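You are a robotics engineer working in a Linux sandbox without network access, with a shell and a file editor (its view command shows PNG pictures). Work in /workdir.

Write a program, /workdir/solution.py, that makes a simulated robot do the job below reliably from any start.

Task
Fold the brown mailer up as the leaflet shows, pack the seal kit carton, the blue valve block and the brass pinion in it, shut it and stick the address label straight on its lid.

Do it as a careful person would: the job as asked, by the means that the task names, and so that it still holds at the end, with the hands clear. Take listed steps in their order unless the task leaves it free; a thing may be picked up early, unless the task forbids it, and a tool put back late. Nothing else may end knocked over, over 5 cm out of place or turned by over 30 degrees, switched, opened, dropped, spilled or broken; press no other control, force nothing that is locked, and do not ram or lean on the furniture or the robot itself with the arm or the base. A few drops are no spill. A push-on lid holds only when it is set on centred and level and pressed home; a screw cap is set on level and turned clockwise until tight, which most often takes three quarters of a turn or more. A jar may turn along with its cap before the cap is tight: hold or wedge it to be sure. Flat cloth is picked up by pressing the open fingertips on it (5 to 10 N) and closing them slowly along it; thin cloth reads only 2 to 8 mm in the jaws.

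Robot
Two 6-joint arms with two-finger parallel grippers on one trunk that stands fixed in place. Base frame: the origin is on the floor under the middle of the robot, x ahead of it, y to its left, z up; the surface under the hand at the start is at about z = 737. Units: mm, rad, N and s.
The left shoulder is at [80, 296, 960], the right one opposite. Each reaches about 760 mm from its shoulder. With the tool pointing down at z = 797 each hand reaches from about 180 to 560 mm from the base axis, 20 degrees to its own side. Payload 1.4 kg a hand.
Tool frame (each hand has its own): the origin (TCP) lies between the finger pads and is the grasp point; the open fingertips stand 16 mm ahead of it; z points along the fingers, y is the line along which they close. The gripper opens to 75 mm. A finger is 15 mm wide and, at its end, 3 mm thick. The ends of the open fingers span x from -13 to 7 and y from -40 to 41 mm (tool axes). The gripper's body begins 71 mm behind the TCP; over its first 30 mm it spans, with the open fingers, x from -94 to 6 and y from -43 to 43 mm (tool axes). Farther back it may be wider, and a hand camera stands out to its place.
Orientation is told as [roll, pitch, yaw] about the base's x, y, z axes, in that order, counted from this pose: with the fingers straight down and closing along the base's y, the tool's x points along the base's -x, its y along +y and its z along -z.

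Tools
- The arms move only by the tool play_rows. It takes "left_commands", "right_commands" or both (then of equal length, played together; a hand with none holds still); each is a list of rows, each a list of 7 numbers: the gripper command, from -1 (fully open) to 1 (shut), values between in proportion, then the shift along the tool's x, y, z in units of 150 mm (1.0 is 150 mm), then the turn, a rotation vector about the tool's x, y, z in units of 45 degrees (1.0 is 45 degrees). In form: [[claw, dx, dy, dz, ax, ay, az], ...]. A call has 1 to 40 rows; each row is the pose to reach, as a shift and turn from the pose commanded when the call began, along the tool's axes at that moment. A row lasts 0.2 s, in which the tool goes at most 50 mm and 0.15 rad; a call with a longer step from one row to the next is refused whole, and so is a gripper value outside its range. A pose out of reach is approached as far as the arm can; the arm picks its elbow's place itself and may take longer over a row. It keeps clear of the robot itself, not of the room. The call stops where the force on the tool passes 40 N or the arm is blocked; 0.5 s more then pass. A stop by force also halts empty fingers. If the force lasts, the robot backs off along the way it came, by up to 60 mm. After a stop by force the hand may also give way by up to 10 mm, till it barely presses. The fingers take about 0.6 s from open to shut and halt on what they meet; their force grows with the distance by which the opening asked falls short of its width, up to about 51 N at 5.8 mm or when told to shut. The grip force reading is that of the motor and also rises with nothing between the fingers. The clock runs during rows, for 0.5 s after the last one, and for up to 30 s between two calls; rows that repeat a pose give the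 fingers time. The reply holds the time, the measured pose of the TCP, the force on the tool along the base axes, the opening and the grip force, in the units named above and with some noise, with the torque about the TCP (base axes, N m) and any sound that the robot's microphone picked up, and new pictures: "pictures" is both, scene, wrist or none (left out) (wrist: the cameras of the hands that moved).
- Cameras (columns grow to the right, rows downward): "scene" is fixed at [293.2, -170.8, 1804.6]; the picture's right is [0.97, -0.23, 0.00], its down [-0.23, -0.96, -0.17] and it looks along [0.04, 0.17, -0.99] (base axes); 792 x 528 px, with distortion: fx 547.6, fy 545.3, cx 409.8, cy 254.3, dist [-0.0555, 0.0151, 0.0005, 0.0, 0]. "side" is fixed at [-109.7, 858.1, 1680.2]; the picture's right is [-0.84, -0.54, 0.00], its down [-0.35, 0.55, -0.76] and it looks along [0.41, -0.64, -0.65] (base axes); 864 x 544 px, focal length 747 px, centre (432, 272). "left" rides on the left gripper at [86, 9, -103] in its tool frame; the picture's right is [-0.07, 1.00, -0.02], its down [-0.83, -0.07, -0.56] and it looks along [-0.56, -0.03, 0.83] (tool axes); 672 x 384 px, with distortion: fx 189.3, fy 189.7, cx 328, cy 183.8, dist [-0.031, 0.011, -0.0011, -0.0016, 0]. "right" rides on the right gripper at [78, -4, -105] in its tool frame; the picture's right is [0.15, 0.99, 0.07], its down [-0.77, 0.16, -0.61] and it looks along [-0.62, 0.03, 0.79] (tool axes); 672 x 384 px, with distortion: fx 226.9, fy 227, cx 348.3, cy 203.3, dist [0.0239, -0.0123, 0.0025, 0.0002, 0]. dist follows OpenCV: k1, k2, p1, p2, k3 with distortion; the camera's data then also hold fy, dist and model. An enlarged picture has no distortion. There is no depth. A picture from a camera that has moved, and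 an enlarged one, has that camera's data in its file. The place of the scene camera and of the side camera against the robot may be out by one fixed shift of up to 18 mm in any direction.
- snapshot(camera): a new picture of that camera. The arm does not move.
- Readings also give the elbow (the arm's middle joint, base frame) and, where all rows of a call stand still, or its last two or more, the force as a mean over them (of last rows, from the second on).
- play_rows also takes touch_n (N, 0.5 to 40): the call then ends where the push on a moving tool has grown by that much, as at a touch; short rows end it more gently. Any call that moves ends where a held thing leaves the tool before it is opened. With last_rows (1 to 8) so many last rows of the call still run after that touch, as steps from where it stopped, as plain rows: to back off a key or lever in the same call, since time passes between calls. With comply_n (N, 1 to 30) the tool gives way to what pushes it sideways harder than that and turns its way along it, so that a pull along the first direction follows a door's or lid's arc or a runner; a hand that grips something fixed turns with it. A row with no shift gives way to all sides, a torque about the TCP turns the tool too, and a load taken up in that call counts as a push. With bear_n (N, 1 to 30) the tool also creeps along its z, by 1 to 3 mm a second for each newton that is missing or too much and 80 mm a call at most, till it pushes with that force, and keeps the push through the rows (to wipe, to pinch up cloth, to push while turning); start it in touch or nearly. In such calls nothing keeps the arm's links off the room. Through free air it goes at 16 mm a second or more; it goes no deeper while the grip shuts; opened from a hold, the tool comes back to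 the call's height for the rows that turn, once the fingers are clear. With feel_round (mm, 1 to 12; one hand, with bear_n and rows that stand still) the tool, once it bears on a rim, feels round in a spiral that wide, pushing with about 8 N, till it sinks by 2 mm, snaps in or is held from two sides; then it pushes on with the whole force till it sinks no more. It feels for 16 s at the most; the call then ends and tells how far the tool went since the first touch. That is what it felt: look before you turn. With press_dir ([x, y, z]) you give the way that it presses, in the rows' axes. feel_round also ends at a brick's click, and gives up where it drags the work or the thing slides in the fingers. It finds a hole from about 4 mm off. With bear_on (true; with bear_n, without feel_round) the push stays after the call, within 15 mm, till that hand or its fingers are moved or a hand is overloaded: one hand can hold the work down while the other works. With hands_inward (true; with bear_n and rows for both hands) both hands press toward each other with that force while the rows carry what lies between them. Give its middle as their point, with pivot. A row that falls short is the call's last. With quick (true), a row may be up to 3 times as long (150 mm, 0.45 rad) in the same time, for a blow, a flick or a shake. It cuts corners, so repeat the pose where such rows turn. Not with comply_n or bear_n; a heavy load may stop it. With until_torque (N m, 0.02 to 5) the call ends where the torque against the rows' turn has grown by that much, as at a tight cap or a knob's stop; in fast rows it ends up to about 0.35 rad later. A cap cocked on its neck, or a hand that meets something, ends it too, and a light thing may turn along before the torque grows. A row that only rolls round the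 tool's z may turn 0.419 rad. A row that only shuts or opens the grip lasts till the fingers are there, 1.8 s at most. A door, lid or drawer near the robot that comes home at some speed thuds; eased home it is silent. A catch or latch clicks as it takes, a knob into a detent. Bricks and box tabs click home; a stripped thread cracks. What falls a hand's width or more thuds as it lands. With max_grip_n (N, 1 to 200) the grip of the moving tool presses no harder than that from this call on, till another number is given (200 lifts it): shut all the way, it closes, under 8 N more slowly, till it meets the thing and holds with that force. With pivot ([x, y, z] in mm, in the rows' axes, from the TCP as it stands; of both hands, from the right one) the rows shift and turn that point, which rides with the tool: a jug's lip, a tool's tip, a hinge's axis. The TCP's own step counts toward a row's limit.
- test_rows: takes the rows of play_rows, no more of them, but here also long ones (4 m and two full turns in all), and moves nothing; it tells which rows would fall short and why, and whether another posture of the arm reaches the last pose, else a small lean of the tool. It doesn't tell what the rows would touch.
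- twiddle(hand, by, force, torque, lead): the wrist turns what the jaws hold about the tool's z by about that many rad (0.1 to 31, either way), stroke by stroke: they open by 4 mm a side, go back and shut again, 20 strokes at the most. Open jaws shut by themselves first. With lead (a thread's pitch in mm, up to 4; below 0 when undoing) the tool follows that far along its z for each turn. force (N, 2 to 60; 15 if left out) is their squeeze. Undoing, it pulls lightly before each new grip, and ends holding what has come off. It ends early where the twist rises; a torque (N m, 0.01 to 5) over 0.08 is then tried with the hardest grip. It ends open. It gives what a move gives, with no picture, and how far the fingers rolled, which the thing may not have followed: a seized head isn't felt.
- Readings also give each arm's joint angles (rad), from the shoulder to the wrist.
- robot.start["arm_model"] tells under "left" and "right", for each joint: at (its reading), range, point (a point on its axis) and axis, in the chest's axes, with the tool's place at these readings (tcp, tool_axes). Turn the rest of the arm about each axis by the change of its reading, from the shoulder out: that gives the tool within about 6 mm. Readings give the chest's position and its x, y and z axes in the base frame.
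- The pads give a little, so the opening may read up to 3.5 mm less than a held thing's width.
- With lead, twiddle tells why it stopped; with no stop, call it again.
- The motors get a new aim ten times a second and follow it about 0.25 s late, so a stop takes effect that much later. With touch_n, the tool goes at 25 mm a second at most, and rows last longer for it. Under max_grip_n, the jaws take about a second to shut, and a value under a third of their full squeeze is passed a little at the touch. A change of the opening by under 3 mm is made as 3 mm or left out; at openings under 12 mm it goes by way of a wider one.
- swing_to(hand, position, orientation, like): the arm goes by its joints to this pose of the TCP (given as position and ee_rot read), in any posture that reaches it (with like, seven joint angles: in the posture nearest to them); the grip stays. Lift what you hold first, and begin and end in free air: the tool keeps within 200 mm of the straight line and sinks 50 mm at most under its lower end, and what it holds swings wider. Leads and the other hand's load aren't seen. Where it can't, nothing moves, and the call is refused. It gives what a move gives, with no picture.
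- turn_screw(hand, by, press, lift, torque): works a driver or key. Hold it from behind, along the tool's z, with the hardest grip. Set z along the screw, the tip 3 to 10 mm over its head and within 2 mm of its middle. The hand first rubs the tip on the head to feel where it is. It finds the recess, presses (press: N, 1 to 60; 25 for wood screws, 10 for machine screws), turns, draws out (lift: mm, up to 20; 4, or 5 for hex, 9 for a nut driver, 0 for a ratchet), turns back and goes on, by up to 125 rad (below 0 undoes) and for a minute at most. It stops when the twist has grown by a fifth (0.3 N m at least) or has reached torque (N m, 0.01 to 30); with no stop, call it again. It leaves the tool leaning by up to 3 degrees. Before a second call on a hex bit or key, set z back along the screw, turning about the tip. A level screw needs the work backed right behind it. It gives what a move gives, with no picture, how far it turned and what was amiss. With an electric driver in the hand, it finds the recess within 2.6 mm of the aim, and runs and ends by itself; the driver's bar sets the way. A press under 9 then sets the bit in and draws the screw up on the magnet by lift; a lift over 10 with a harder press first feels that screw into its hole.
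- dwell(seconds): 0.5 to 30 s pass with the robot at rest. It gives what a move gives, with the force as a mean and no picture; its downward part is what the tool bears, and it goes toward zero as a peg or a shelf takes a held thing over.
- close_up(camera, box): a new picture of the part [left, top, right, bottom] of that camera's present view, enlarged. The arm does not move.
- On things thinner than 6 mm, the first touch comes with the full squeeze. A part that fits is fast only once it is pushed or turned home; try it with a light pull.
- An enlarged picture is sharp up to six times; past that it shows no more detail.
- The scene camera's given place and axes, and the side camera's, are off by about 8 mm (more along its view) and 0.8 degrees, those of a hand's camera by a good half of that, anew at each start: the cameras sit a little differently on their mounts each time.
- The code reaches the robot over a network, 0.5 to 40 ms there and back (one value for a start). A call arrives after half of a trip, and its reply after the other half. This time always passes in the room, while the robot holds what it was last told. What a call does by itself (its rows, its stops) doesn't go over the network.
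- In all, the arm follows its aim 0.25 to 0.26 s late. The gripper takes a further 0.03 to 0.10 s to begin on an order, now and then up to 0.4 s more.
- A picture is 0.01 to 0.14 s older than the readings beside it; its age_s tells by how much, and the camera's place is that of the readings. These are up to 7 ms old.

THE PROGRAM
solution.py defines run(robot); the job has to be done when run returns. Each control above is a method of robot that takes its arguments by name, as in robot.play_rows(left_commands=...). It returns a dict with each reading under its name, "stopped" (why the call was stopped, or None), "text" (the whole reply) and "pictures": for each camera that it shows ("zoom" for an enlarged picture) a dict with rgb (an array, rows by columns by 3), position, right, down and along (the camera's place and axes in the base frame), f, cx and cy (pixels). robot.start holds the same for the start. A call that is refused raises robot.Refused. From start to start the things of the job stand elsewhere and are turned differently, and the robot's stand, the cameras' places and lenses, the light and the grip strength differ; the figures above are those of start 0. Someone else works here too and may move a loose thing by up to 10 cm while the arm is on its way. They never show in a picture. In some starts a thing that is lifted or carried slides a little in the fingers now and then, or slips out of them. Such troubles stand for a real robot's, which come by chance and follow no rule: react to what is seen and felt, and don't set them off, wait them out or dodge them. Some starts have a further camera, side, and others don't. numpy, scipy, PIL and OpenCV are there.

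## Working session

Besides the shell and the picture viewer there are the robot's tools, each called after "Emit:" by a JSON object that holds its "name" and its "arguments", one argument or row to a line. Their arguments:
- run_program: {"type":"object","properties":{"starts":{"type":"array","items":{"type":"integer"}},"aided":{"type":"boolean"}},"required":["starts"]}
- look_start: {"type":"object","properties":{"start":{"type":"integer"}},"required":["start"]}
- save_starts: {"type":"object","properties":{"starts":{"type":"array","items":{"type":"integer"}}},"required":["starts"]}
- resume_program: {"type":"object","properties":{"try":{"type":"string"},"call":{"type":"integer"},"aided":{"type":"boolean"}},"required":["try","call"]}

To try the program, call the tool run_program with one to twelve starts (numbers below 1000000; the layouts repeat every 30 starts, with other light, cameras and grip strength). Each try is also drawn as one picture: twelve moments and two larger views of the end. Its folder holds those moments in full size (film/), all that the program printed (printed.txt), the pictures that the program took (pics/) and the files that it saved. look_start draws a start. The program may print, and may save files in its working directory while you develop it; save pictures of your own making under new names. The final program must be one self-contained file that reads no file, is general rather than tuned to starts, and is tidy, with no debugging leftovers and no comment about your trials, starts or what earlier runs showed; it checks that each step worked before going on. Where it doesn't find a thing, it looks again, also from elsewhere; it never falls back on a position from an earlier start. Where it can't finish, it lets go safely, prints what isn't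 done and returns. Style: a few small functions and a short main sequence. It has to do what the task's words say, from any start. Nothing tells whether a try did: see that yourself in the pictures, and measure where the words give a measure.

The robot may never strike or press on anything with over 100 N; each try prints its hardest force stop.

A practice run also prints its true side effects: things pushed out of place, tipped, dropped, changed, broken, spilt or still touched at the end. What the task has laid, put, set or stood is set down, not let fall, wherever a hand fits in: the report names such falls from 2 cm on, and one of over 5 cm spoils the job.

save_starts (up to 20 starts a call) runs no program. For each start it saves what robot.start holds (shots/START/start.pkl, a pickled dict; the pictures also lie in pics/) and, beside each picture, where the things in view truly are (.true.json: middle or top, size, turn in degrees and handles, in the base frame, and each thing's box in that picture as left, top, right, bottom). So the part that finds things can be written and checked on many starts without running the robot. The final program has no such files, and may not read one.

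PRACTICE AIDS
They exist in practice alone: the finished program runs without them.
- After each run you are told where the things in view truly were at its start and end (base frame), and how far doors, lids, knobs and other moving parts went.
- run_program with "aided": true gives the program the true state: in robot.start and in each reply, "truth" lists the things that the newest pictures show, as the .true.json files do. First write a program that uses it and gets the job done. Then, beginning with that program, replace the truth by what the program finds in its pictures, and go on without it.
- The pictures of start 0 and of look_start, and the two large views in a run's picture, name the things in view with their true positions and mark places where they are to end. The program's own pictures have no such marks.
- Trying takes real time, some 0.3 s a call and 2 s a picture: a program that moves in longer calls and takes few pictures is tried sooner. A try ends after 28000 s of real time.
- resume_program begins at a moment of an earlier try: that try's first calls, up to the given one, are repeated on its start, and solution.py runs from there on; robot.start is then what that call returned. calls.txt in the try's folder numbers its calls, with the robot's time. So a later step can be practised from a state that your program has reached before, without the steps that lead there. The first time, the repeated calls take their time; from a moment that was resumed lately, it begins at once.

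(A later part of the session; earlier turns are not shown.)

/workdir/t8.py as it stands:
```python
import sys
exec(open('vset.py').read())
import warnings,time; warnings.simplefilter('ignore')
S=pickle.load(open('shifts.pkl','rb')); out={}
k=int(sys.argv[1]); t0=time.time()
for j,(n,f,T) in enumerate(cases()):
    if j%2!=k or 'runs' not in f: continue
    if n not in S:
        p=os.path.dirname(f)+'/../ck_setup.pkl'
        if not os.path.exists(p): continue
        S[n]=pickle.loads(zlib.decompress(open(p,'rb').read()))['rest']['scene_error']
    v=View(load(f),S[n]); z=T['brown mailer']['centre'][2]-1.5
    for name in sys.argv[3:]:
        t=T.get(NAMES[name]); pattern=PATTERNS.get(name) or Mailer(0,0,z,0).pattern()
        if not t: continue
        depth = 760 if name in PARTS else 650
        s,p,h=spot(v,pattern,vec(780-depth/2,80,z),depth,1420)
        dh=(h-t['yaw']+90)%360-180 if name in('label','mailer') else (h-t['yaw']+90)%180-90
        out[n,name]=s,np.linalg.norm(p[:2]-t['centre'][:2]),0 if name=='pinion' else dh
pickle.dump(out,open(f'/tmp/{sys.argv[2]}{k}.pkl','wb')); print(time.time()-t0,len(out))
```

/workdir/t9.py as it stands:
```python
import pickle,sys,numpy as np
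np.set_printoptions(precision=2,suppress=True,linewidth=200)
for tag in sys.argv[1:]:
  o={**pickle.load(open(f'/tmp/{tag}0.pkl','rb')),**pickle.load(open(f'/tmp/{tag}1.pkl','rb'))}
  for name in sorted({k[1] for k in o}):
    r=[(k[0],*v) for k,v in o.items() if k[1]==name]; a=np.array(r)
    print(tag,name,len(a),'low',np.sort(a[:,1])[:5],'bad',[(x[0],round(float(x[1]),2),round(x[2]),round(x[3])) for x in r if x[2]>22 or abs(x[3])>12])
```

```bash
cd /workdir && export OMP_NUM_THREADS=1 OPENBLAS_NUM_THREADS=1; (python3 t8.py 0 c mailer block & python3 t8.py 1 c mailer block; wait); python3 t9.py c; cat src/pack.py src/shut.py
```

```text
224.5367829799652 70
234.67001342773438 72
c block 71 low [0.63 0.67 0.7  0.7  0.71] bad []
c mailer 71 low [0.62 0.64 0.67 0.67 0.69] bad []


# ---------------------------------------------------------------- the parts

# Width between the jaws, grip force, and the y and heading of the part's place in the box.
PARTS = {"carton": (46, 8, -44, 0), "block": (32, 25, 49, 0), "pinion": (35, 25, 6, -80)}
LEAN = 30


def best_grip(bench, name, leans, blocks, onward=()):
    """The hand's axes for taking a part and going on along some waypoints, and the room that they leave it."""
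    place, heading = bench.parts[name]
    turns = range(0, 360, 30 if name == "pinion" else 180)
    grips = [spin((heading + turn) * Z) @ leaning(lean, 0) for lean in leans for turn in turns]
    return bench.easiest(bench.left, grips, lambda R: [to(bench.above(bench.left, place + 70 * Z), R, 75), to(place + 70 * Z), to(place), *onward], 25, bench.blocks + blocks)


def way_in(box, name):
    """Low waypoints from a part's place to the box's left side."""
    return [to(box(30, 330, 30)), to(box(0, 250, 30), box.R @ spin(PARTS[name][3] * Z) @ leaning(LEAN, 0))]


def packing_grip(bench, name, box):
    return best_grip(bench, name, [LEAN], upright(box), way_in(box, name))


def upright(box):
    """The blocks that the tray and its raised lid take."""
    return [(box(0, 0, 0), box.pose[3], (70, 110, 76)), (box(106, 0, 0), box.pose[3], (40, 160, 275))]


def holds(bench, name):
    return bench.holds(bench.left, PARTS[name][0] - 9, PARTS[name][0] + 9)


def pick(bench, name, R):
    """Looks at a part from close by and, if it still lies as it did, takes it. Tells whether the hand has it."""
    hand, (place, heading), (width, force, *_) = bench.left, bench.parts[name], PARTS[name]
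    bench.travel(hand, place + 70 * Z, R)
    bench.go(hand, to(gap=75))
    view = bench.view(hand)
    score, now, turn = spot(view, PATTERNS[name], place, 40, 40)
    spotted(bench, name, score, now, turn, -1); keep(bench, view)  #DEV
    turn = 0 if name == "pinion" else (turn - heading + 90) % 180 - 90
    if score < 0.05 + (np.linalg.norm(now - place) + abs(turn)) / 100:
        return False
    place = (place + now) / 2
    bench.go(hand, to(place + 30 * Z, spin(turn * Z) @ R, width + 28), to(place + Z, speed=60))
    bench.go(hand, to(gap=0, wait=1), max_grip_n=force)
    state(bench, 'grip')  #DEV
    if holds(bench, name):
        bench.go(hand, to(place + 30 * Z, speed=80))
    if not holds(bench, name):
        release(bench)
    return hand.gap == 0


def release(bench):
    hand = bench.left
    state(bench, 'down')  #DEV
    bench.go(hand, to(gap=min(hand.width + 9, 75), wait=1), to(hand.p + 25 * Z, speed=60))
    bench.go(hand, to(hand.p + 85 * Z), max_grip_n=200)


def distance_to(points, places):
    return cKDTree(np.vstack(points)[:, :2]).query(places[..., :2])[0]


def clearance(bench, places):
    """How far places are from wherever the mailer will come; it may pass more closely than it may lie."""
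    lying, passing, pose = [], [], bench.box.pose
    for need in bench.plan.values():
        *between, last = (Mailer(*p)(need.outline) for p in need.route(bench, pose))
        lying, passing, pose = lying + [last], passing + between, need.place
    return np.minimum(distance_to(lying, places), distance_to(passing, places) + 30)


def draw_near(bench, name, blocks):
    """Presses a fingertip on a part that is beyond the hand's grasp, and draws it in."""
    hand, top = bench.left, bench.parts[name][0] + 16 * Z
    out, mailer = unit((top - shoulder(1)) * LEVEL), bench.box(next(iter(bench.plan.values())).outline)
    others = [mailer] + [place for other, (place, _) in bench.parts.items() if other != name]
    ways = [(top - np.linspace(40, far, 4)[:, None] * (spin(a * Z) @ out), abs(a) / 8 - far / 10)
            for a in range(-70, 71, 10) for far in (80, 110, 140)]
    end = max(ways, key=lambda way: distance_to(others, way[0]).clip(0, 75) @ (1, 1, 1, 3) / 6 - way[1])[0][-1]
    top += 8 * unit(top - end)
    choices = [attitude(toward(-Z, out, lean), np.cross(Z, out)) for lean in range(20, 66, 5)]
    R = bench.easiest(hand, choices, lambda R: [to(top + 30 * Z, R, 0), to(top), to(end)], 22, bench.blocks + blocks)[0]
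    bench.travel(hand, top + 70 * Z - 60 * out, R)
    bench.go(hand, to(top + 25 * Z, gap=0), *landing(top, 5))
    state(bench, 'press'); shot(bench, 'far', bench.box.local(top), 150)  #DEV
    bench.go(hand, to(end - 2 * Z, force=-5 * Z, speed=60))
    state(bench, 'drawn')  #DEV
    bench.withdraw(hand)


def free_place(bench, name, blocks):
    """Where the part in the hand can be put out of the way and within easy reach, and the hand's axes there."""
    hand, places = bench.left, ground(vec(380, 420, bench.box.pose[2]), 440, 640, 10).reshape(-1, 3)
    others = [place for other, (place, _) in bench.parts.items() if other != name] + [shoulder(1)]
    turns = np.degrees(np.arctan2(*(places - shoulder(1)).T[1::-1]) - np.arctan2(-hand.R[0, 1], hand.R[1, 1]))
    R = np.array([spin(turn * Z) @ hand.R for turn in turns])
    free = np.min([clearance(bench, places), bench.inland(places) + 15, distance_to(others, places) - 5,
                   *(8 * room(bench.blocks + blocks, 1, places + up * Z, R, 75) for up in (0, 110))], axis=0)
    best = (free.clip(None, 85) - np.linalg.norm((places - (420, 400, 0)) * LEVEL, axis=1) / 8).argmax()
    log('aside', name, places[best], free[best].round())  #DEV
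    return places[best], R[best]


def set_aside(bench, name, blocks):
    """Moves a part to a free place within easy reach."""
    R, spare = best_grip(bench, name, (LEAN, 15, 0, 40, -12), blocks)
    if spare < 4:
        draw_near(bench, name, blocks)
    elif pick(bench, name, R):
        place, R = free_place(bench, name, blocks)
        bench.go(bench.left, to(place + 30 * Z, R), to(place, speed=60))
        release(bench)


def clear_parts(bench):
    """Sees to it that the parts lie out of the mailer's way, and can be picked up once it stands."""
    for _ in range(12):
        free = clearance(bench, np.array([place for place, _ in bench.parts.values()]))
        amiss = [name for name, spare in zip(bench.parts, free)
                 if spare < 68 or packing_grip(bench, name, Mailer(*bench.plan["pack the " + name].place))[1] < 6]
        if not amiss:
            break
        name = min(amiss, key=lambda name: np.linalg.norm(bench.parts[name][0] - shoulder(1)))
        set_aside(bench, name, [])
        bench.parts[name] = seek(bench, name)


def fetch(bench, name):
    """Picks a part up and brings it beside the box."""
    bench.park(bench.right)
    for _ in range(8):
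        R, spare = packing_grip(bench, name, bench.box)
        if spare < 1:
            set_aside(bench, name, upright(bench.box))
        elif pick(bench, name, R):
            bench.go(bench.left, *way_in(bench.box, name))
            if holds(bench, name):
                return
            release(bench)
        bench.parts[name] = seek(bench, name)
    raise Failed(f"the {name} could not be picked up")


def lies_outside(bench, name):
    with suppress(Failed):
        return outside(seek(bench, name)[:1], *upright(bench.box)[0]) > 0


def stow(bench, name):
    hand, (_, _, y, heading) = bench.left, PARTS[name]
    bench.work(hand, to((0, 180, 100), spin(heading * Z) @ leaning(LEAN, 0)), to((0, y, 100)), to((0, y, 35), speed=100))
    short = bench.settle(hand) @ bench.box.R * LEVEL
    bench.work(hand, to(short + (0, y, 2), speed=50))
    arrived = holds(bench, name)
    release(bench)
    leave(bench, hand, to((0, 170, 125)))
    bench.expect(arrived or not lies_outside(bench, name), f"the {name} slipped out of the fingers")
    bench.parts.pop(name, None)


# ---------------------------------------------------------------- shutting

HINGE, TUCK_GRIP = vec(67.5, 0, 74.5), vec(0, 62, 150)
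SIDEWAYS, AWAY = attitude((0, -1, -0.75), Z), attitude((0.3, -1, -0.75), Z - X)


def on_lid(angle, p, R=SIDEWAYS, gap=None, force=0 * X, speed=70, wait=0):
    """A waypoint that is given from the hinge of the upright lid, and tips with the lid by `angle`."""
    turn = spin(-angle * Y)
    return to(HINGE + turn @ p, turn @ R, gap, force, speed, wait)


def hold_tuck(bench, hand):
    p = TUCK_GRIP
    bench.reach(hand, *on_lid(0, p + (0, 90, 60), AWAY)[:2])
    bench.work(hand, to(gap=50), on_lid(0, p + (0, 30, 20), AWAY), on_lid(0, p, spin(-8 * Y) @ SIDEWAYS), on_lid(10, p, gap=0, wait=0.6),
               to(force=-10 * Z))
    state(bench, 'hold')  #DEV


def fold_wing(bench, hand):
    """Swings a wing right round onto the lid, and keeps the two pinched together."""
    def straddle(angle, radius, behind, force):
        ahead, y, _ = radius * toward(Y, X, angle) - 3 * toward(X, -Y, angle)
        return on_lid(10, vec((behind - ahead) / 2, 97 + y, 88), SIDEWAYS, max(ahead + behind, 0), force * toward(-X, -Y, angle))

    bench.reach(hand, *on_lid(10, vec(20, 220, 130), AWAY)[:2])
    bench.work(hand, to(gap=0), on_lid(10, vec(20, 147, 88)))
    for step in (20, 48, 14, 2.5), (50, 48, 14, 3), (75, 48, 14, 3), (95, 46, 14, 3), (120, 44, 10, 2), (145, 42, 4, 1), (165, 38, 2, 0):
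        bench.work(hand, straddle(*step))
        state(bench, step[0])  #DEV
    bench.work(hand, on_lid(10, vec(-2, 61, 88), gap=0, wait=0.6), to(force=-10 * Z))
    state(bench, 'pinch'); shot(bench, 'wing', (30, 0, 130))  #DEV


def crease_tuck(bench):
    """The left hand, which has the tuck flap, bends it while the right one holds the lid."""
    for angle in 25, 50, 76, 76, 55, 35:
        turn = spin(-angle * Y)
        bench.work(bench.left, on_lid(10, 129 * Z + turn @ (TUCK_GRIP - 129 * Z), turn @ SIDEWAYS))
        state(bench, angle)  #DEV
        if angle == 88: shot(bench, 'crease', (30, 0, 160))  #DEV


def leave_lid(bench, hand):
    p = bench.where(hand)
    bench.work(hand, to(p), to(gap=18, wait=0.4), to(p + (0, 55, 10), speed=50), to((30, 230, 200), AWAY))
    state(bench, 'left')  #DEV


def tuck_in(bench):
    """The right hand bends the tuck flap round while the left one holds the lid; together they bring it in behind the front wall."""
    holder, hand = bench.left, bench.right

    def pushing(lid, tuck, force):
        along, normal = toward(Z, -X, lid + tuck), toward(-X, -Z, lid + tuck)
        R = attitude((np.interp(lid + tuck, (90, 170), (0.1, 0.6)), -0.6, -1), Y)
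        return to(HINGE + 129 * toward(Z, -X, lid) + 52 * along - 3 * normal - 24 * Y, R, 0, force * normal, 70)

    def both(lid, tuck, force):
        push = pushing(lid, tuck, force)
        hold = on_lid(lid - 4, vec(-2, 61, 88), force=-push[3] * X - np.interp(lid, (20, 50), (8, 2)) * Z)
        bench.move({hand: [bench.box.placed(hand.sign, *push)], holder: [bench.box.placed(holder.sign, *hold)]})
        state(bench, (lid, tuck))  #DEV

    p, R = pushing(24, 10, 0)[:2]
    bench.work(holder, on_lid(28, vec(-2, 61, 88), force=-6 * Z))
    bench.reach(hand, p + (0, 120, 20), R)
    bench.work(hand, pushing(24, 10, 0))
    for tuck, force in (25, 0), (40, 1), (55, 2.5), (70, 4), (85, 5), (100, 6), (112, 6):
        both(32, tuck, force)
    shot(bench, 'tuck', (0, 0, 140))  #DEV
    bench.expect(np.linalg.norm(hand.p - hand.at) < 25 and bench.meets(hand), "the finger has slipped off the tuck flap")
    for lid in 44, 54, 60, 66:
        both(lid, 112, 5)
    shot(bench, 'in', (0, 0, 110))  #DEV
    both(66, 85, 0)


def press_shut(bench):
    """The right hand takes the lid over from the left one, which slips out, and presses it home."""
    def top(lid):
        return HINGE + 108 * toward(Z, -X, lid) + 2 * Z

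    hand, holder, R = bench.right, bench.left, attitude((0.2, -0.5, -1), Y)
    bench.work(hand, to(top(62) + (-55, 0, 20)), to(top(62) + (-20, 0, 40), R), to(top(62) + 15 * Z), to(top(70), force=-5 * Z, speed=50))
    state(bench, 'top')  #DEV
    bench.go(holder, to(gap=12, wait=0.4), to(R=spin(6 * bench.box.R[:, 1]) @ holder.R))
    for x, y, gap in (-6, 61, 14), (-8, 80, 20), (-10, 100, 24), (-10, 140, 26):
        bench.work(holder, on_lid(66, vec(x, y, 88), spin((10 + y / 10) * Y) @ SIDEWAYS, gap, speed=40))
        state(bench, y)  #DEV
    bench.work(holder, to((30, 230, 200), AWAY))
    for lid, force in (70, 3), (78, 4), (86, 5), (90, 8), (90, 15), (90, 20):
        bench.work(hand, to(top(lid), force=-force * Z, speed=40))
        state(bench, (lid, force))  #DEV
    bench.work(hand, to(bench.where(hand)), to(bench.where(hand) + 20 * Z), to((0, 200, 170), wait=2))
    shot(bench, 'shut', (0, 0, 80))  #DEV


def shut_lid(bench):
    hold_tuck(bench, bench.left)
    fold_wing(bench, bench.right)
    crease_tuck(bench)
    leave_lid(bench, bench.left)
    fold_wing(bench, bench.left)
    leave_lid(bench, bench.right)
    tuck_in(bench)
    press_shut(bench)
    bench.box.folded(90, "front", "back", "lid", "tuck", "left wing", "right wing")
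```

```bash
cd /workdir && ./mkfinal && cat src/kin.py src/motion.py
```

```text
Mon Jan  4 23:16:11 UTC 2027
1612 lines; longest 174
import re
from contextlib import suppress
from copy import deepcopy
from functools import partial

import cv2
import numpy as np
from scipy import ndimage
from scipy.spatial import cKDTree
from scipy.spatial.transform import Rotation

X, Y, Z = np.eye(3)
LEVEL = X + Y


class Failed(Exception):
    """A step could not be done."""


# ---------------------------------------------------------------- geometry

def vec(*a):
    return np.array(a, float)


def unit(v):
    return np.asarray(v) / np.linalg.norm(v, axis=-1, keepdims=True)


def dot(a, b):
    return (a * b).sum(-1)


def spin(degrees):
    """The matrix of a rotation vector given in degrees."""
    return cv2.Rodrigues(np.radians(degrees))[0]


def toward(a, b, degrees):
    """The direction that lies so many degrees from a toward b."""
    return a * np.cos(np.radians(degrees)) + b * np.sin(np.radians(degrees))


def attitude(pointing, camera_side):
    """Tool axes with the fingers along `pointing` and the hand camera toward `camera_side`."""
    z = unit(pointing)
    y = unit(np.cross(z, camera_side))
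    return np.column_stack([np.cross(y, z), y, z])


# ---------------------------------------------------------------- arms

DOWN = attitude(-Z, -X)
TIP, WRIST = vec(-2, 0, 16), vec(-42, 0, -182.3)  # the fingertips from the TCP, and the wrist from them
STIFFNESS = vec(1400, 1400, 1400, 175, 175, 175)  # N mm for each degree
CHEST = vec(0, 0, 800), 0, (153, 425, 61)  # a block: its middle, heading and half sizes
BODY = [CHEST] + [(vec(60, y, 900), 0, (45, 45, 100)) for y in (300, -300)]
JOINT_RANGE = np.array([[-148, 173], [-88, 118], [24, 175], [-88, 88], [-88, 88], [-118, 118]])


def leaning(ahead, inward):
    """Tool axes with the camera toward the robot and the fingers pointing down, ahead and inward by these degrees."""
    return spin(-inward * X) @ spin(-ahead * Y) @ DOWN


def shoulder(sign):
    return vec(60, 300 * sign, 960)


def joints(sign, p, R):
    """Joint angles in degrees that put the fingertips at these poses; sign is 1 for the left arm, -1 for the right."""
    wrist, (x, y, z) = p + R @ WRIST - shoulder(sign), np.moveaxis(R, -1, 0)
    out = unit(wrist * LEVEL)
    across, pitch = out @ spin(-90 * Z), np.arctan2(-z @ Z, dot(z, out))
    r, h = dot(wrist, out) - 20 - 74 * np.cos(pitch), wrist @ Z + 74 * np.sin(pitch)
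    upper, fore, d = 264, np.hypot(245, 60), np.clip(np.hypot(r, h), 20, 516.2)
    lift = np.arctan2(r, h) - np.arccos((upper ** 2 + d ** 2 - fore ** 2) / (2 * upper * d))
    elbow = np.pi - np.arccos((upper ** 2 + fore ** 2 - d ** 2) / (2 * upper * fore)) + np.arctan2(60, 245)
    return np.degrees([np.arctan2(out @ Y, out @ X), lift, elbow, pitch - lift - elbow + np.pi / 2,
                       np.arcsin(dot(z, across)), np.arctan2(dot(x, across), dot(y, across))]).T


def chain(sign, q):
    """A point on each joint's axis, and the axes."""
    pan = spin(q[0] * Z)
    upper, fore, wrist = (pan @ spin(a * Y) for a in np.cumsum(q[1:4]) - (0, 90, 90))
    links = [shoulder(sign), pan @ (20, 0, 0), upper @ (0, 0, 264), fore @ (245, 0, 60), wrist @ (74, 0, 0), 0 * X]
    return np.cumsum(links, axis=0), np.array([Z, pan @ Y, pan @ Y, pan @ Y, wrist @ Z, wrist @ spin(q[4] * Z) @ X])


def bent(sign, p, R, bends):
    """Where a pose of the fingertips gets to when the joints turn on by `bends`."""
    points, axes = chain(sign, joints(sign, p, R))
    for point, axis, bend in zip(points[::-1], axes[::-1], bends[::-1]):
        turn = spin(axis * bend)
        p, R = point + turn @ (p - point), turn @ R
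    return p, R


def leeway(sign, p, R):
    """Degrees that the joints have left at these poses; below zero a pose is out of reach."""
    q = joints(sign, p, R)
    stretch = 257 - 258 * np.cos(np.radians(q[..., 2] / 2 - 7))
    return np.minimum(np.minimum(q - JOINT_RANGE[:, 0], JOINT_RANGE[:, 1] - q).min(-1), stretch)


def skin(gap):
    """Points on a hand and its camera, from the fingertips and in the hand's axes."""
    half = [(x, gap / 2 + y, -d) for d, y, xs in ((0, 2, (-6, 6)), (36, 10, (-38, 8)), (72, 26, (-92, -43, 8))) for x in xs]
    half += [(8, 44, -105), (-94, 44, -105), (108, 12, -138), (96, 12, -122), (94, 12, -153), (-12, 30, -200), (-72, 30, -200)]
    return np.vstack([half, np.multiply(half, (1, -1, 1))])


def outside(points, middle, heading, half):
    """How far the nearest of the points is from an upright block."""
    return (abs((points - middle) @ spin(heading * Z)) - half).max(-1).min(-1)


def room(blocks, sign, p, R, gap):
    """The leeway of the joints or, where that is less, half of the mm that hand and wrist motor have to spare beside the blocks."""
    points, wrist = p[..., None, :] + skin(gap) @ np.swapaxes(R, -1, -2), p + R @ WRIST
    motor = wrist + 77 * unit(np.cross(R[..., 2], np.cross(Z, wrist - shoulder(sign))))
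    spare = [np.minimum(outside(points, *block), outside(motor[..., None, :], *block) - 36) for block in blocks]
    return np.minimum(leeway(sign, p, R), np.min(spare, axis=0) / 2 - 5)


def to(p=None, R=None, gap=None, force=0 * X, speed=150, wait=0):
    """A waypoint of the fingertips and the force they press with there; a pose or gap left out stays."""
    return p, R, gap, force, speed, wait


def landing(p, force):
    """Waypoints that set the fingertips down softly and then press."""
    return to(p + 12 * Z, speed=90), to(p - 8 * Z, speed=34), to(p, force=-force * Z)


class Hand:
    """One arm. `at` and `axes` tell where its fingertips are; `p`, `R`, `gap` and `push` what they were told."""

    def __init__(self, side, reading):
        self.side, self.sign = side, 1 if side == "left" else -1
        self.error = np.zeros(17)  # joint zeros, shift and tilt of the shoulder, shift and turn of the camera
        self.rest = vec(0, 540 * self.sign, 960), attitude(-Z, -Y * self.sign)
        self.read(reading)
        self.gap, self.pinching = self.width, False
        self.relax()

    def read(self, reading):
        R = Rotation.from_euler("xyz", reading[self.side + "_ee_rot"]).as_matrix() @ DOWN
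        self.reading = reading[self.side + "_position"] + R @ TIP, R
        self.width = reading[self.side + "_grip_width"]

    def relax(self):
        self.aim, self.push = self.reading, 0 * X
        self.contact = 0 * X  # from the fingertips to where the hand presses, in its own axes
        self.p, self.R = self.true(*self.aim)

    @property
    def at(self):
        return self.true(*self.reading)[0]

    @property
    def axes(self):
        return self.true(*self.reading)[1]

    @property
    def parked(self):
        return np.linalg.norm(self.p - self.rest[0]) < 20

    @property
    def force(self):
        """What the fingertips press with, reckoned from how far the joints are bent."""
        q = joints(self.sign, *self.reading)
        points, axes = chain(self.sign, q)
        return np.linalg.pinv(np.cross(axes, self.reading[0] - points) / STIFFNESS[:, None]) @ (joints(self.sign, *self.aim) - q)

    def true(self, p, R):
        """The true pose that goes with one read from the motors."""
        p, R = bent(self.sign, p, R, self.error[:6])
        root, tilt = shoulder(self.sign), spin([*self.error[9:11], 0])
        return root + self.error[6:9] + tilt @ (p - root), tilt @ R

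    def aim_for(self, p, R, force):
        """The pose to tell the motors, so that the soft joints press with `force` at the true pose (p, R)."""
        root, tilt = shoulder(self.sign), spin([*self.error[9:11], 0])
        p, R = root + (p - root - self.error[6:9]) @ tilt, tilt.T @ R
        points, axes = chain(self.sign, joints(self.sign, p, R))
        return bent(self.sign, p, R, np.cross(axes, p + R @ self.contact - points) @ force / STIFFNESS - self.error[:6])

    def order(self, p, R, gap, force):
        """The same, but kept off the robot's chest."""
        p, R = self.aim_for(p, R, force)
        return p + max(0, 11 - outside(p + skin(gap) @ R.T, *CHEST)) * X, R

    def steps(self, waypoints, start=None):
        """One (place, axes, gap, force) for each row along the waypoints."""
        steps = [start or (self.p, self.R, self.gap, self.push)]
        for *goal, speed, wait in waypoints:
            p, R, gap, force = steps[-1]
            p1, R1, gap1, force1 = (old if new is None else new for old, new in zip(steps[-1], goal))
            turn = Rotation.from_matrix(R.T @ R1).as_rotvec(degrees=True)
            (a, A), (b, B) = self.aim_for(p, R, force), self.aim_for(p1, R1, force1)
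            count = max(np.linalg.norm(p1 - p) / (0.2 * speed), np.linalg.norm(b - a) / 35,
                        Rotation.from_matrix(A.T @ B).magnitude() / 0.12, abs(gap1 - gap) / 25, 1)
            for k in np.linspace(0, 1, int(np.ceil(count)) + 1)[1:]:
                steps.append((p + (p1 - p) * k, R @ spin(turn * k), gap + (gap1 - gap) * k, force + (force1 - force) * k))
            steps += steps[-1:] * round(wait / 0.2)
        return steps[1:]

    def room_along(self, waypoints, blocks):
        return min(room(blocks, self.sign, *pose, gap)
                   for p, R, gap, force in self.steps(waypoints, waypoints[0][:4]) for pose in ((p, R), self.aim_for(p, R, force)))

    def row(self, *step):
        (p0, R0), (p, R), gap = self.aim, self.order(*step), step[2]
        shift = (p - R @ TIP - p0 + R0 @ TIP) @ R0 / 150
        turn = Rotation.from_matrix(R0.T @ R).as_rotvec(degrees=True) / 45
        return [float(v) for v in (np.clip(1 - gap / 37.5, -1, 1), *shift, *turn)]


class Arms:
    def __init__(self, robot):
        self.robot, self.heard = robot, ""
        self.left, self.right = self.hands = [Hand(side, robot.start) for side in ("left", "right")]

    def note(self, reply):
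        """Takes the readings from a reply. Whether a thing has left the fingers is judged by their width."""
        self.heard += reply["text"]
        for hand in self.hands:
            hand.read(reply)
            if reply["stopped"]:
                hand.relax()
        if reply["stopped"] and "left the tool" not in reply["stopped"]:
            raise Failed(reply["stopped"])
        if any(float(mm) > 18 for mm in re.findall(r"short by ([\d.]+) mm", reply["text"])):
            raise Failed("a pose was out of reach")
        for hand in self.hands:
            if hand.pinching and (hand.gap or hand.width < 0.8):
                hand.pinching = False
                if not hand.gap:
                    raise Failed("the card has slipped out of the fingers")

    def swing(self, hand, p, R, detour=True):
        """Goes through free air by the joints."""
        place, axes = aim = hand.order(p, R, hand.gap, 0 * X)
        angles = Rotation.from_matrix(axes @ DOWN).as_euler("xyz")
        try:
            self.note(self.robot.swing_to(hand=hand.side, position=(place - axes @ TIP).tolist(), orientation=angles.tolist()))
        except self.robot.Refused as refusal:
            if not detour:
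                raise Failed(refusal) from None
            for pose in (vec(300, 380 * hand.sign, 940), DOWN), (p, R):
                self.swing(hand, *pose, detour=False)
        hand.p, hand.R, hand.push, hand.aim = p, R, 0 * X, aim

    def move(self, paths, **options):
        """Plays {hand: waypoints} together."""
        self.play({hand: hand.steps(path) for hand, path in paths.items()}, **options)

    def play(self, steps, **options):
        """Plays {hand: steps}, in as many calls as it takes."""
        count = min(max(map(len, steps.values())), 40)
        part = {hand: steps.get(hand) or hand.steps([to(force=None)]) for hand in self.hands}
        part = {hand: (s + s[-1:] * count)[:count] for hand, s in part.items()}
        try:
            reply = self.robot.play_rows(**{h.side + "_commands": [h.row(*step) for step in s] for h, s in part.items()}, **options)
        except self.robot.Refused as refusal:
            raise Failed(refusal) from None
        done = max(map(int, re.findall(r"row (\d+)", reply["stopped"] or reply["text"])), default=count)
        if reply["stopped"] or 'short by' in reply["text"]: log('NOTE', done, count, (reply["stopped"] or re.search('(left|right) hand out.*', reply["text"])[0].replace('out of reach, approached as far as the arm can', ''))[:150])  #DEV
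        for hand, s in part.items():
            hand.p, hand.R, hand.gap, hand.push = s[done - 1]
            hand.aim = hand.order(*s[done - 1])
        self.note(reply)
        rest = {hand: hand.steps([to(*s[done - 1])] if reply["stopped"] else []) + steps.get(hand, [])[done:] for hand, s in part.items()}
        if any(rest.values()):
            self.play(rest, **options)

    def go(self, hand, *waypoints, **options):
        self.move({hand: waypoints}, **options)

    def settle(self, hand):
        """Makes up for what friction keeps a free hand short of its goal, and returns that much."""
        short = hand.p - hand.at
        self.go(hand, to(hand.p + short))
        return short
```

```bash
cd /workdir && cat src/model.py src/fold.py
```

```text
# ---------------------------------------------------------------- the mailer

def blank():
    """The panels of the flat blank: name -> (parent, the way it lies from its crease, crease, outline).
    x runs from the middle of the floor toward the lid, y to the left."""
    def across(*half):
        return np.array(half + tuple((x, -y) for x, y in half[::-1]))

    def along(*half):
        return np.array(half + tuple((-x, y) for x, y in half[::-1]))

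    panels = {"floor": (None, X, 0, across((-66.5, 108.3), (66.5, 108.3))),
              "front": ("floor", -X, 66.5, across((-138.4, 105), (-66.5, 105))),
              "back": ("floor", X, 66.5, across((66.5, 105), (139.4, 105))),
              "lid": ("back", X, 139.4, across((139.4, 97), (268.5, 97))),
              "tuck": ("lid", X, 268.5, across((268.5, 92.3), (315.6, 92.3), (329.7, 85.8), (335.6, 72.5)))}
    ear = np.array([(69.5, 105), (69.5, 166.6), (120.8, 166.6), (134.3, 141.5), (136.7, 105)])
    wing = np.array([(141.5, 97), (146.6, 114.9), (157, 130.4), (175.8, 147), (196.7, 160.3), (239.6, 160.3), (262, 97)])
    for side, s in ("left", 1), ("right", -1):
        panels[side + " front ear"] = "front", s * Y, 105, ear * (-1, s)
        panels[side + " back ear"] = "back", s * Y, 105, ear * (1, s)
        panels[side + " wing"] = "lid", s * Y, 97, wing * (1, s)
        panels[side + " outer"] = "floor", s * Y, 108.3, along((67.4, 108.3), (67.4, 181.3)) * (1, s)
        panels[side + " top"] = side + " outer", s * Y, 181.3, along((63.6, 181.3), (63.4, 188)) * (1, s)
        panels[side + " inner"] = side + " top", s * Y, 188, along((63.4, 188), (60.5, 258.4)) * (1, s)
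    return panels


PANELS = blank()


class Mailer:
    """Where the mailer lies (x, y, the table's height, heading) and how far each crease is folded."""
    thickness = 2

    def __init__(self, *pose):
        self.pose = vec(*pose)
        self.fold = {name: np.zeros(1) for name in PANELS}

    @property
    def R(self):
        return spin(self.pose[3] * Z)

    def __call__(self, *p):
        """From the mailer's axes to the robot's."""
        return self.pose[:3] + np.squeeze(p) @ self.R.T

    def local(self, p):
        return (p - self.pose[:3]) @ self.R

    def placed(self, sign, p, R, gap=None, force=0 * X, *rest):
        """Takes a waypoint from the mailer's axes, with y counted toward the hand's own side, to the robot's."""
        mirror = vec(1, sign, 1)
        axes = self.R * mirror
        return (None if p is None else self(p * mirror), None if R is None else axes @ R * mirror, gap, axes @ force, *rest)

    def folded(self, degrees, *names):
        for name in names:
            self.fold[name][:] = degrees

    def frames(self):
        """For each panel the axes and the origin that carry it from the flat blank to its place."""
        frames = {None: (self.R, self(0, 0, 1.5))}
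        for name, (parent, out, crease, _) in PANELS.items():
            R, origin = frames[parent]
            turned = R @ spin(vec(out[1], -out[0], 0) * self.fold[name])
            frames[name] = turned, origin + (R - turned) @ out * crease
        return frames

    def faces(self):
        """Each panel's corners and normal."""
        frames = self.frames()
        return [(frames[name][1] + panel[3] @ frames[name][0].T[:2], frames[name][0][:, 2]) for name, panel in PANELS.items()]

    def pattern(self):
        faces = [(self.local(corners), CARD) for corners, _ in self.faces()]
        return np.median([corners[:, 2].max() for corners, _ in faces]), 8, faces

    @staticmethod
    def edges(brown, light):
        """How much each point along some outward lines of pixels looks like the card's edge."""
        card = brown[:, :-12] > np.nanpercentile(np.append(brown[:, 0], 0.4), 65) - 0.15
        return (brown[:, 4:-8] - brown[:, 8:-4]) * card * (light[:, 12:] > 0.45 * light[:, :-12])


class Label:
    """Where the label lies: its middle, and the heading of its long side."""
    thickness = 0

    def __init__(self, *pose):
        self.pose = vec(*pose)
        self.camera_side = None  # of the hand that is to take it: 1 for left, -1 for right

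    def faces(self):
        return [(self.pose[:3] + oblong(-48, 48, -32, 32, 0) @ spin(self.pose[3] * Z).T, Z)]

    @staticmethod
    def edges(brown, light):
        return np.log(light[:, 4:-8] / light[:, 8:-4])


def oblong(x0, x1, y0, y1, z):
    return vec((x0, y0, z), (x1, y0, z), (x1, y1, z), (x0, y1, z))


def covered(faces, eye, points):
    """Which rays from the eye through these points meet one of the faces."""
    hit = np.zeros(len(points), bool)
    for corners, normal in faces:
        depth = (corners[0] - eye) @ normal / ((points - eye) @ normal + 1e-9)
        inward = np.cross(normal, np.roll(corners, -1, 0) - corners)
        sides = (eye + (points - eye) * depth[:, None]) @ inward.T - (corners * inward).sum(1)
        hit |= (depth > 0) & ((sides >= 0).all(1) | (sides <= 0).all(1))
    return hit


def rim(box):
    """Points along the mailer's outline as seen from above, and the directions out of it."""
    weights, _, _, out = silhouette(box.faces(), box(1e4 * Z), 0)
    return (weights @ np.vstack([corners for corners, _ in box.faces()]))[::4], out[::4]


def silhouette(faces, eye, thickness):
    """Points of the faces' edges that stand against the background, as weights of the corners;
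    also the shift from the middle of the card to its skin, and the directions along and out of the edges."""
    corners = np.vstack([c for c, _ in faces])
    rows, first, pick = [], 0, np.eye(len(corners))
    for face, normal in faces:
        for i in range(len(face)):
            a, b = first + i, first + (i + 1) % len(face)
            edge = corners[b] - corners[a]
            out = unit(np.cross(edge, corners[a] - eye))
            out *= np.sign(out @ (corners[a] - face.mean(0)))
            rest = normal * np.sign(normal @ out) * thickness / 2, unit(edge), out
            for k in np.linspace(0, 1, int(np.linalg.norm(edge) / 4) + 2)[1:-1]:
                rows.append((pick[a] * (1 - k) + pick[b] * k, *rest))
        first += len(face)
    weights, skin, along, out = map(np.array, zip(*rows))
    points = weights @ corners
    free = ~covered(faces, eye, points + out) & ~covered(faces, eye, points + 4 * out)
    return weights[free], skin[free], along[free], out[free]


# ---------------------------------------------------------------- folding

# Where and how a wall is pinched, and how far apart the fingers may then be.
FRONT_WALL = vec(-67, 60, 46), attitude((0, -0.45, -1), Y), (0.8, 5)
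SIDE_WALL = vec(28, 105, 22), leaning(39, 0), (6, 13)


def finger(R, gap, side):
    """From the middle between the fingertips to the one on this side."""
    return R[:, 1] * np.sign(R[:, 1] @ side) * gap / 2


def hold_down(bench, hand, x, y, R=attitude((0, -0.6, -1), Y), gap=60):
    p = vec(x, y, 3)
    bench.reach(hand, p + 95 * Z, R)
    bench.work(hand, to(p + 30 * Z, R, gap), *landing(p, 18))
    state(bench, 'hold')  #DEV


def hold_wall(bench, hand, wall, force=0):
    p, R, widths = wall
    bench.reach(hand, (p - 60 * R[:, 2]) * LEVEL + 128 * Z, R)
    bench.work(hand, to(gap=40), to(p, speed=80), to(gap=0, wait=0.6), to(force=-force * Z))
    state(bench, 'wall')  #DEV
    bench.pinches(hand, *widths, "a wall")


def leave(bench, hand, *waypoints):
    """Takes a hand out of the scene camera's way along these waypoints, or else as best it can."""
    try:
        bench.work(hand, *waypoints, to(*BESIDE))
    except Failed as e:  #DEV
        log('NOTE leave', e); bench.withdraw(hand); bench.park(hand)  #DEV
    except Failed:
        bench.withdraw(hand)
        bench.park(hand)


def let_go(bench, hand, gap=None):
    p, back = bench.where(hand), -hand.R[:, 2] @ bench.box.R * (1, hand.sign, 1)
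    leave(bench, hand, to(p), to(gap=gap, wait=0.4), to(p + 50 * back + 50 * Z))


def lift_edge(bench, hand, crease, out, length, R, angle, gap=70, stiff=True):
    """Presses one finger's pad against the cut edge of a flap that lies flat and carries it up round its crease.
    A stiff flap can be felt on the finger then."""
    pivot = crease - finger(R, gap, out)
    beside = pivot + (length + 8) * out
    bench.reach(hand, beside + 45 * Z, R)
    for down in 3, 5, 2:
        bench.work(hand, to(beside + 45 * Z, R, gap), *landing(beside, 6))
        level = (bench.where(hand) - beside) * Z
        bench.work(hand, to(pivot + length * out + level, force=-7 * out - down * Z, speed=30))
        state(bench, 'edge')  #DEV
        radius = np.clip((bench.where(hand) - pivot) @ out, length - 12, length)
        bench.work(hand, *(to(pivot + radius * toward(out, Z, a), force=-(7 if stiff else 5) * toward(out, Z, a - 20), speed=80)
                           for a in np.arange(angle, 5, -12)[::-1]))
        state(bench, 'lift')  #DEV
        if bench.meets(hand) or not stiff:
            break


def ear_grip(end, wall, ear, slant, along=44, out=38):
    """The pose for pinching an ear at the front (-1) or back (1) end, with its wall and itself folded that far."""
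    up, inward = toward(end * X, Z, wall), toward(Z, -end * X, wall)
    way = toward(Y, inward, ear)
    return vec(66.5 * end, 105, 1.5) + along * up + out * way, attitude(-toward(way, up, slant), -end * up)


def raise_front(bench, side):
    hand = getattr(bench, side)
    hold_down(bench, bench.other(hand), -25, 55)
    lift_edge(bench, hand, vec(-95, 105, 0), Y, 61.6, leaning(0, 6), 48)
    bench.work(hand, to(bench.where(hand)), to((-100, 165, 50)))
    state(bench, 'rel')  #DEV
    R = ear_grip(-1, 0, 38, 4)[1]
    bench.work(hand, to((-110, 179, 46), R, 44), to((-110, 146, 23), speed=60), to(*ear_grip(-1, 0, 36, 4), speed=40), to(gap=0, wait=0.6))
    state(bench, 'pinch')  #DEV
    bench.pinches(hand, 0.8, 5, "the front ear")
    bench.work(hand, *(to(*ear_grip(-1, a, 43, 4)) for a in (10, 20, 30)), to(wait=1))
    state(bench, 'up')  #DEV
    bench.work(hand, to(*ear_grip(-1, 16, 38, 4)), to(gap=24, wait=0.4), to(*ear_grip(-1, 16, 38, 4, out=85)))
    R = attitude((0, -0.3, -1), -X)
    bench.work(hand, to((-110, 155, 60), R, 0), *landing(vec(-112, 156, 3), 4), to(force=-4 * Z, wait=3))
    state(bench, 'flat')  #DEV
    leave(bench, hand, to((-110, 156, 90)))
    let_go(bench, bench.other(hand))
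    bench.box.folded(14, "front")


def bend_front(bench, side, y):
    hand, crease, R = getattr(bench, side), vec(-66.5, y, 0), attitude((0.1, -0.2, -1), Y)
    hold_down(bench, bench.other(hand), 25, 37 - y, attitude((0, -0.8, -1), -X), 0)
    lift_edge(bench, hand, crease, -X, 69, R, 60, gap=50)
    R, pivot = attitude((0.12, -0.6, -1), Y), crease - finger(R, 20, -X) + 8 * Y
    for a, f in (80, 4), (95, 6), (110, 6.5), (125, 6), (140, 5), (152, 4), (156, 9), (158, 14):
        bench.other(hand).push = np.interp(a, (80, 110), (-13, -9)) * Z
        bench.work(hand, to(pivot + 53 * toward(-X, Z, a) + 3 * Z, R, 20, force=f * toward(Z, X, a), speed=20))
        state(bench, a)  #DEV
    bench.work(hand, to(force=2 * toward(Z, X, 158), wait=3))
    state(bench, 'over')  #DEV
    leave(bench, hand, *(to(pivot + 58 * toward(-X, Z, a)) for a in (130, 105, 80)), to(pivot + (-10, 0, 130)))
    let_go(bench, bench.other(hand))
    bench.box.folded(85, "front")


def fold_front_ear(bench, side):
    """One finger swings the ear in and squeezes it toward the wall, which the other finger backs."""
    hand = getattr(bench, side)
    R, hinge, other = FRONT_WALL[1], vec(-67, 105, 46), bench.other(hand)
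    hold_wall(bench, other, FRONT_WALL, 15)

    def straddle(angle, behind):
        inner = 38 * toward(Y, X, angle) - 3 * toward(X, -Y, angle)
        return to(hinge + (inner[0] - behind) / 2 * X + inner[1] * Y, R, max(inner[0] + behind, 0), speed=60)

    bench.reach(hand, hinge + (-26, 40, 80), R)
    bench.work(hand, to(gap=0), to(hinge + (-26, 40, 0), speed=70))
    for a, b in (20, 14), (50, 14), (75, 14), (95, 14), (120, 10), (145, 4), (160, 2):
        bench.work(hand, straddle(a, b))
        state(bench, a)  #DEV
    leave(bench, hand, to(wait=2), straddle(130, 8), straddle(100, 12), straddle(75, 12), to(hinge + (12, 15, 80)))
    let_go(bench, other, 30)
    bench.box.folded(85, side + " front ear")


def fold_back_ear(bench, side):
    hand, crease, R = getattr(bench, side), vec(90, 105, 0), leaning(4, 11)
    hold_down(bench, bench.other(hand), 30, 55)
    lift_edge(bench, hand, crease, Y, 61.6, leaning(1, 6), 60)
    for a in (85, 110, 130, 148, 160):
        bench.work(hand, to(crease - finger(R, 28, Y) + 46 * toward(Y, Z, a) + 3 * Z, R, gap=28, force=1.5 * toward(Z, -Y, a), speed=70))
        state(bench, a)  #DEV
    leave(bench, hand, to(wait=2), *(to(crease - finger(R, 28, Y) + 48 * toward(Y, Z, a)) for a in (135, 110, 80)), to(crease + 130 * Z))
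    let_go(bench, bench.other(hand))
    bench.box.folded(85, side + " back ear")


def raise_back(bench, ahead):
    """The hands swing the back wall up by its ears, one after the other; the right one keeps hold.
    While both have hold and the lid is off the table, they slide the mailer ahead by so many mm."""
    for hand, first, last, slant in (bench.left, 0, 46, -5), (bench.right, 46, 91, 45):
        p, R = ear_grip(1, first, 88, slant, 38, 38)
        bench.reach(hand, p + 50 * Z, attitude((0.2, 0, -1), -X))
        bench.work(hand, to(p + 45 * Z, R, 36), to(p, speed=80), to(gap=0, wait=0.6), to(force=-6 * Z))
        state(bench, 'pinch')  #DEV
        bench.pinches(hand, 0.8, 5, "the back ear")
        if first:
            bench.box.pose[:3] = bench.box(ahead * X)
            bench.move({each: [to(), to(each.p + ahead * bench.box.R[:, 0], speed=60), to(force=-6 * Z)] for each in bench.hands})
            state(bench, 'ahead')  #DEV
            let_go(bench, bench.left, 30)
        bench.work(hand, *(to(*ear_grip(1, wall, 88, slant, 38, 38), force=-6 * Z) for wall in np.linspace(first, last, 5)))
        state(bench, last)  #DEV
    bench.box.folded(88, "back")


def rock(bench, hand, degrees):
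    """Turns a hand that holds the box about the floor's back corner on its side: about x that tips the box, about y its back wall."""
    corner, turn = bench.box(66.5, 110 * hand.sign, 0), spin(bench.box.R @ (degrees * (hand.sign, 1, 1)))
    bench.go(hand, to(corner + turn @ (hand.p - corner), turn @ hand.R, force=hand.push * Z))
    state(bench, 'tip')  #DEV


def roll_side(bench, hand):
    """The outer finger brings the flap up and over the ears; then it backs the wall while the inner one rolls it in."""
    def astride(inner, outer):
        (y, z), (wide, rise) = np.add(inner, outer) / 2, np.subtract(outer, inner)
        return to((25, y, z), leaning(36, np.degrees(np.arctan2(-rise, wide))), np.hypot(wide, rise), -2.5 * Z, 60)

    foot, ridge, R = vec(0, 108.3, 0), vec(10, 104, 74), leaning(32, 17)
    rock(bench, bench.other(hand), -6 * X)
    lift_edge(bench, hand, foot, Y, 150, leaning(3, 18), 32, 50, stiff=False)
    rock(bench, bench.other(hand), 6 * X)
    bench.work(hand, *(to(foot + r * toward(Y, Z, a) - finger(R, 50, Y), R) for r, a in ((130, 38), (127, 52), (124, 70), (124, 86))),
               *(to(ridge + 46 * toward(Y, Z, a) - finger(R, gap, Y), R, gap, 2.5 * toward(Z, -Y, a), 60)
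                 for a, gap in ((110, 50), (135, 50), (160, 50), (175, 50), (175, 0))))
    state(bench, 'level')  #DEV
    tips = [((75, 103), (76, 103)), ((78, 105), (152, 96)), ((75, 102), (138, 62)), ((58, 94), (106, 62)),
            ((52, 74), (106, 58)), ((56, 52), (108, 48)), ((68, 36), (110, 36)), ((83, 22), (111, 22))]
    for first in 0, -1, -2, -2:
        bench.work(hand, *(astride(*pair) for pair in tips[first:]))
        state(bench, 'in')  #DEV
        bench.work(hand, to((28, 105, max(32, bench.where(hand)[2] + 7)), leaning(39, 0), 0, wait=0.6))
        state(bench, 'sq')  #DEV
        if bench.holds(hand, -1, 13):
            break


def press_tabs(bench, hand):
    """Leans the palm on the ridge of the rolled wall, which the fingers keep shut, till both tabs click.
    If they don't, the back wall is eased to and fro, as it may be in the way."""
    p, hand.contact = vec(28, 105, 20), vec(8, 0, -82)
    for force, ease in (22, 0), (28, 4), (28, 4), (28, -10), (32, 2):
        if bench.holds(hand, 6, 13):
            with suppress(Failed):
                bench.work(hand, to(gap=14), to(p, leaning(39, 0), 0, wait=0.6), *(to(force=-f * Z) for f in (2, 4, 7, 11, 16)),
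                           to(force=-force * Z, wait=0.6), to(force=-12 * Z), max_grip_n=5)
            state(bench, force)  #DEV
            bench.work(hand, to(p), max_grip_n=200)
        if bench.clicks() > 1:
            break
        bench.work(hand, to(p + 12 * Z, wait=0.6))
        rock(bench, bench.other(hand), ease * Y)
    hand.contact = 0 * X


def finish_side(bench, hand):
    bench.heard = ""
    for _ in range(4):
        roll_side(bench, hand)
        if bench.holds(hand, 6, 13):
            press_tabs(bench, hand)
        if bench.clicks():
            break
        let_go(bench, hand, 30)
    bench.expect(bench.clicks(), "the tabs have not clicked home")
    for each in bench.other(hand), hand:
        let_go(bench, each, 30)
    bench.box.folded(90, *(f"{hand.side} {panel}" for panel in ("outer", "top", "inner", "front ear", "back ear")))
    bench.box.folded(88, "front")
    bench.box.folded(0.1, "lid")


def first_side(bench, ahead):
    raise_back(bench, ahead)
    finish_side(bench, bench.left)


def second_side(bench):
    hold_wall(bench, bench.left, SIDE_WALL, 10)
    finish_side(bench, bench.right)


def shift(bench, route):
    """Slides the mailer along by a wall that stands."""
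    wall, hands = (SIDE_WALL, [bench.left]) if bench.box.fold["left outer"] else (FRONT_WALL, bench.hands)
    paths = {hand: [Mailer(*pose).placed(hand.sign, *to(*wall[:2], 0, speed=80)) for pose in (bench.box.pose, *route)] for hand in hands}
    hand = max(hands, key=lambda hand: hand.room_along(paths[hand], bench.blocks))
    hold_wall(bench, hand, wall)
    bench.box.pose[:] = route[-1]
    bench.go(hand, *paths[hand])
    bench.settle(hand)
    state(bench, 'shift')  #DEV
    let_go(bench, hand, 30)
```

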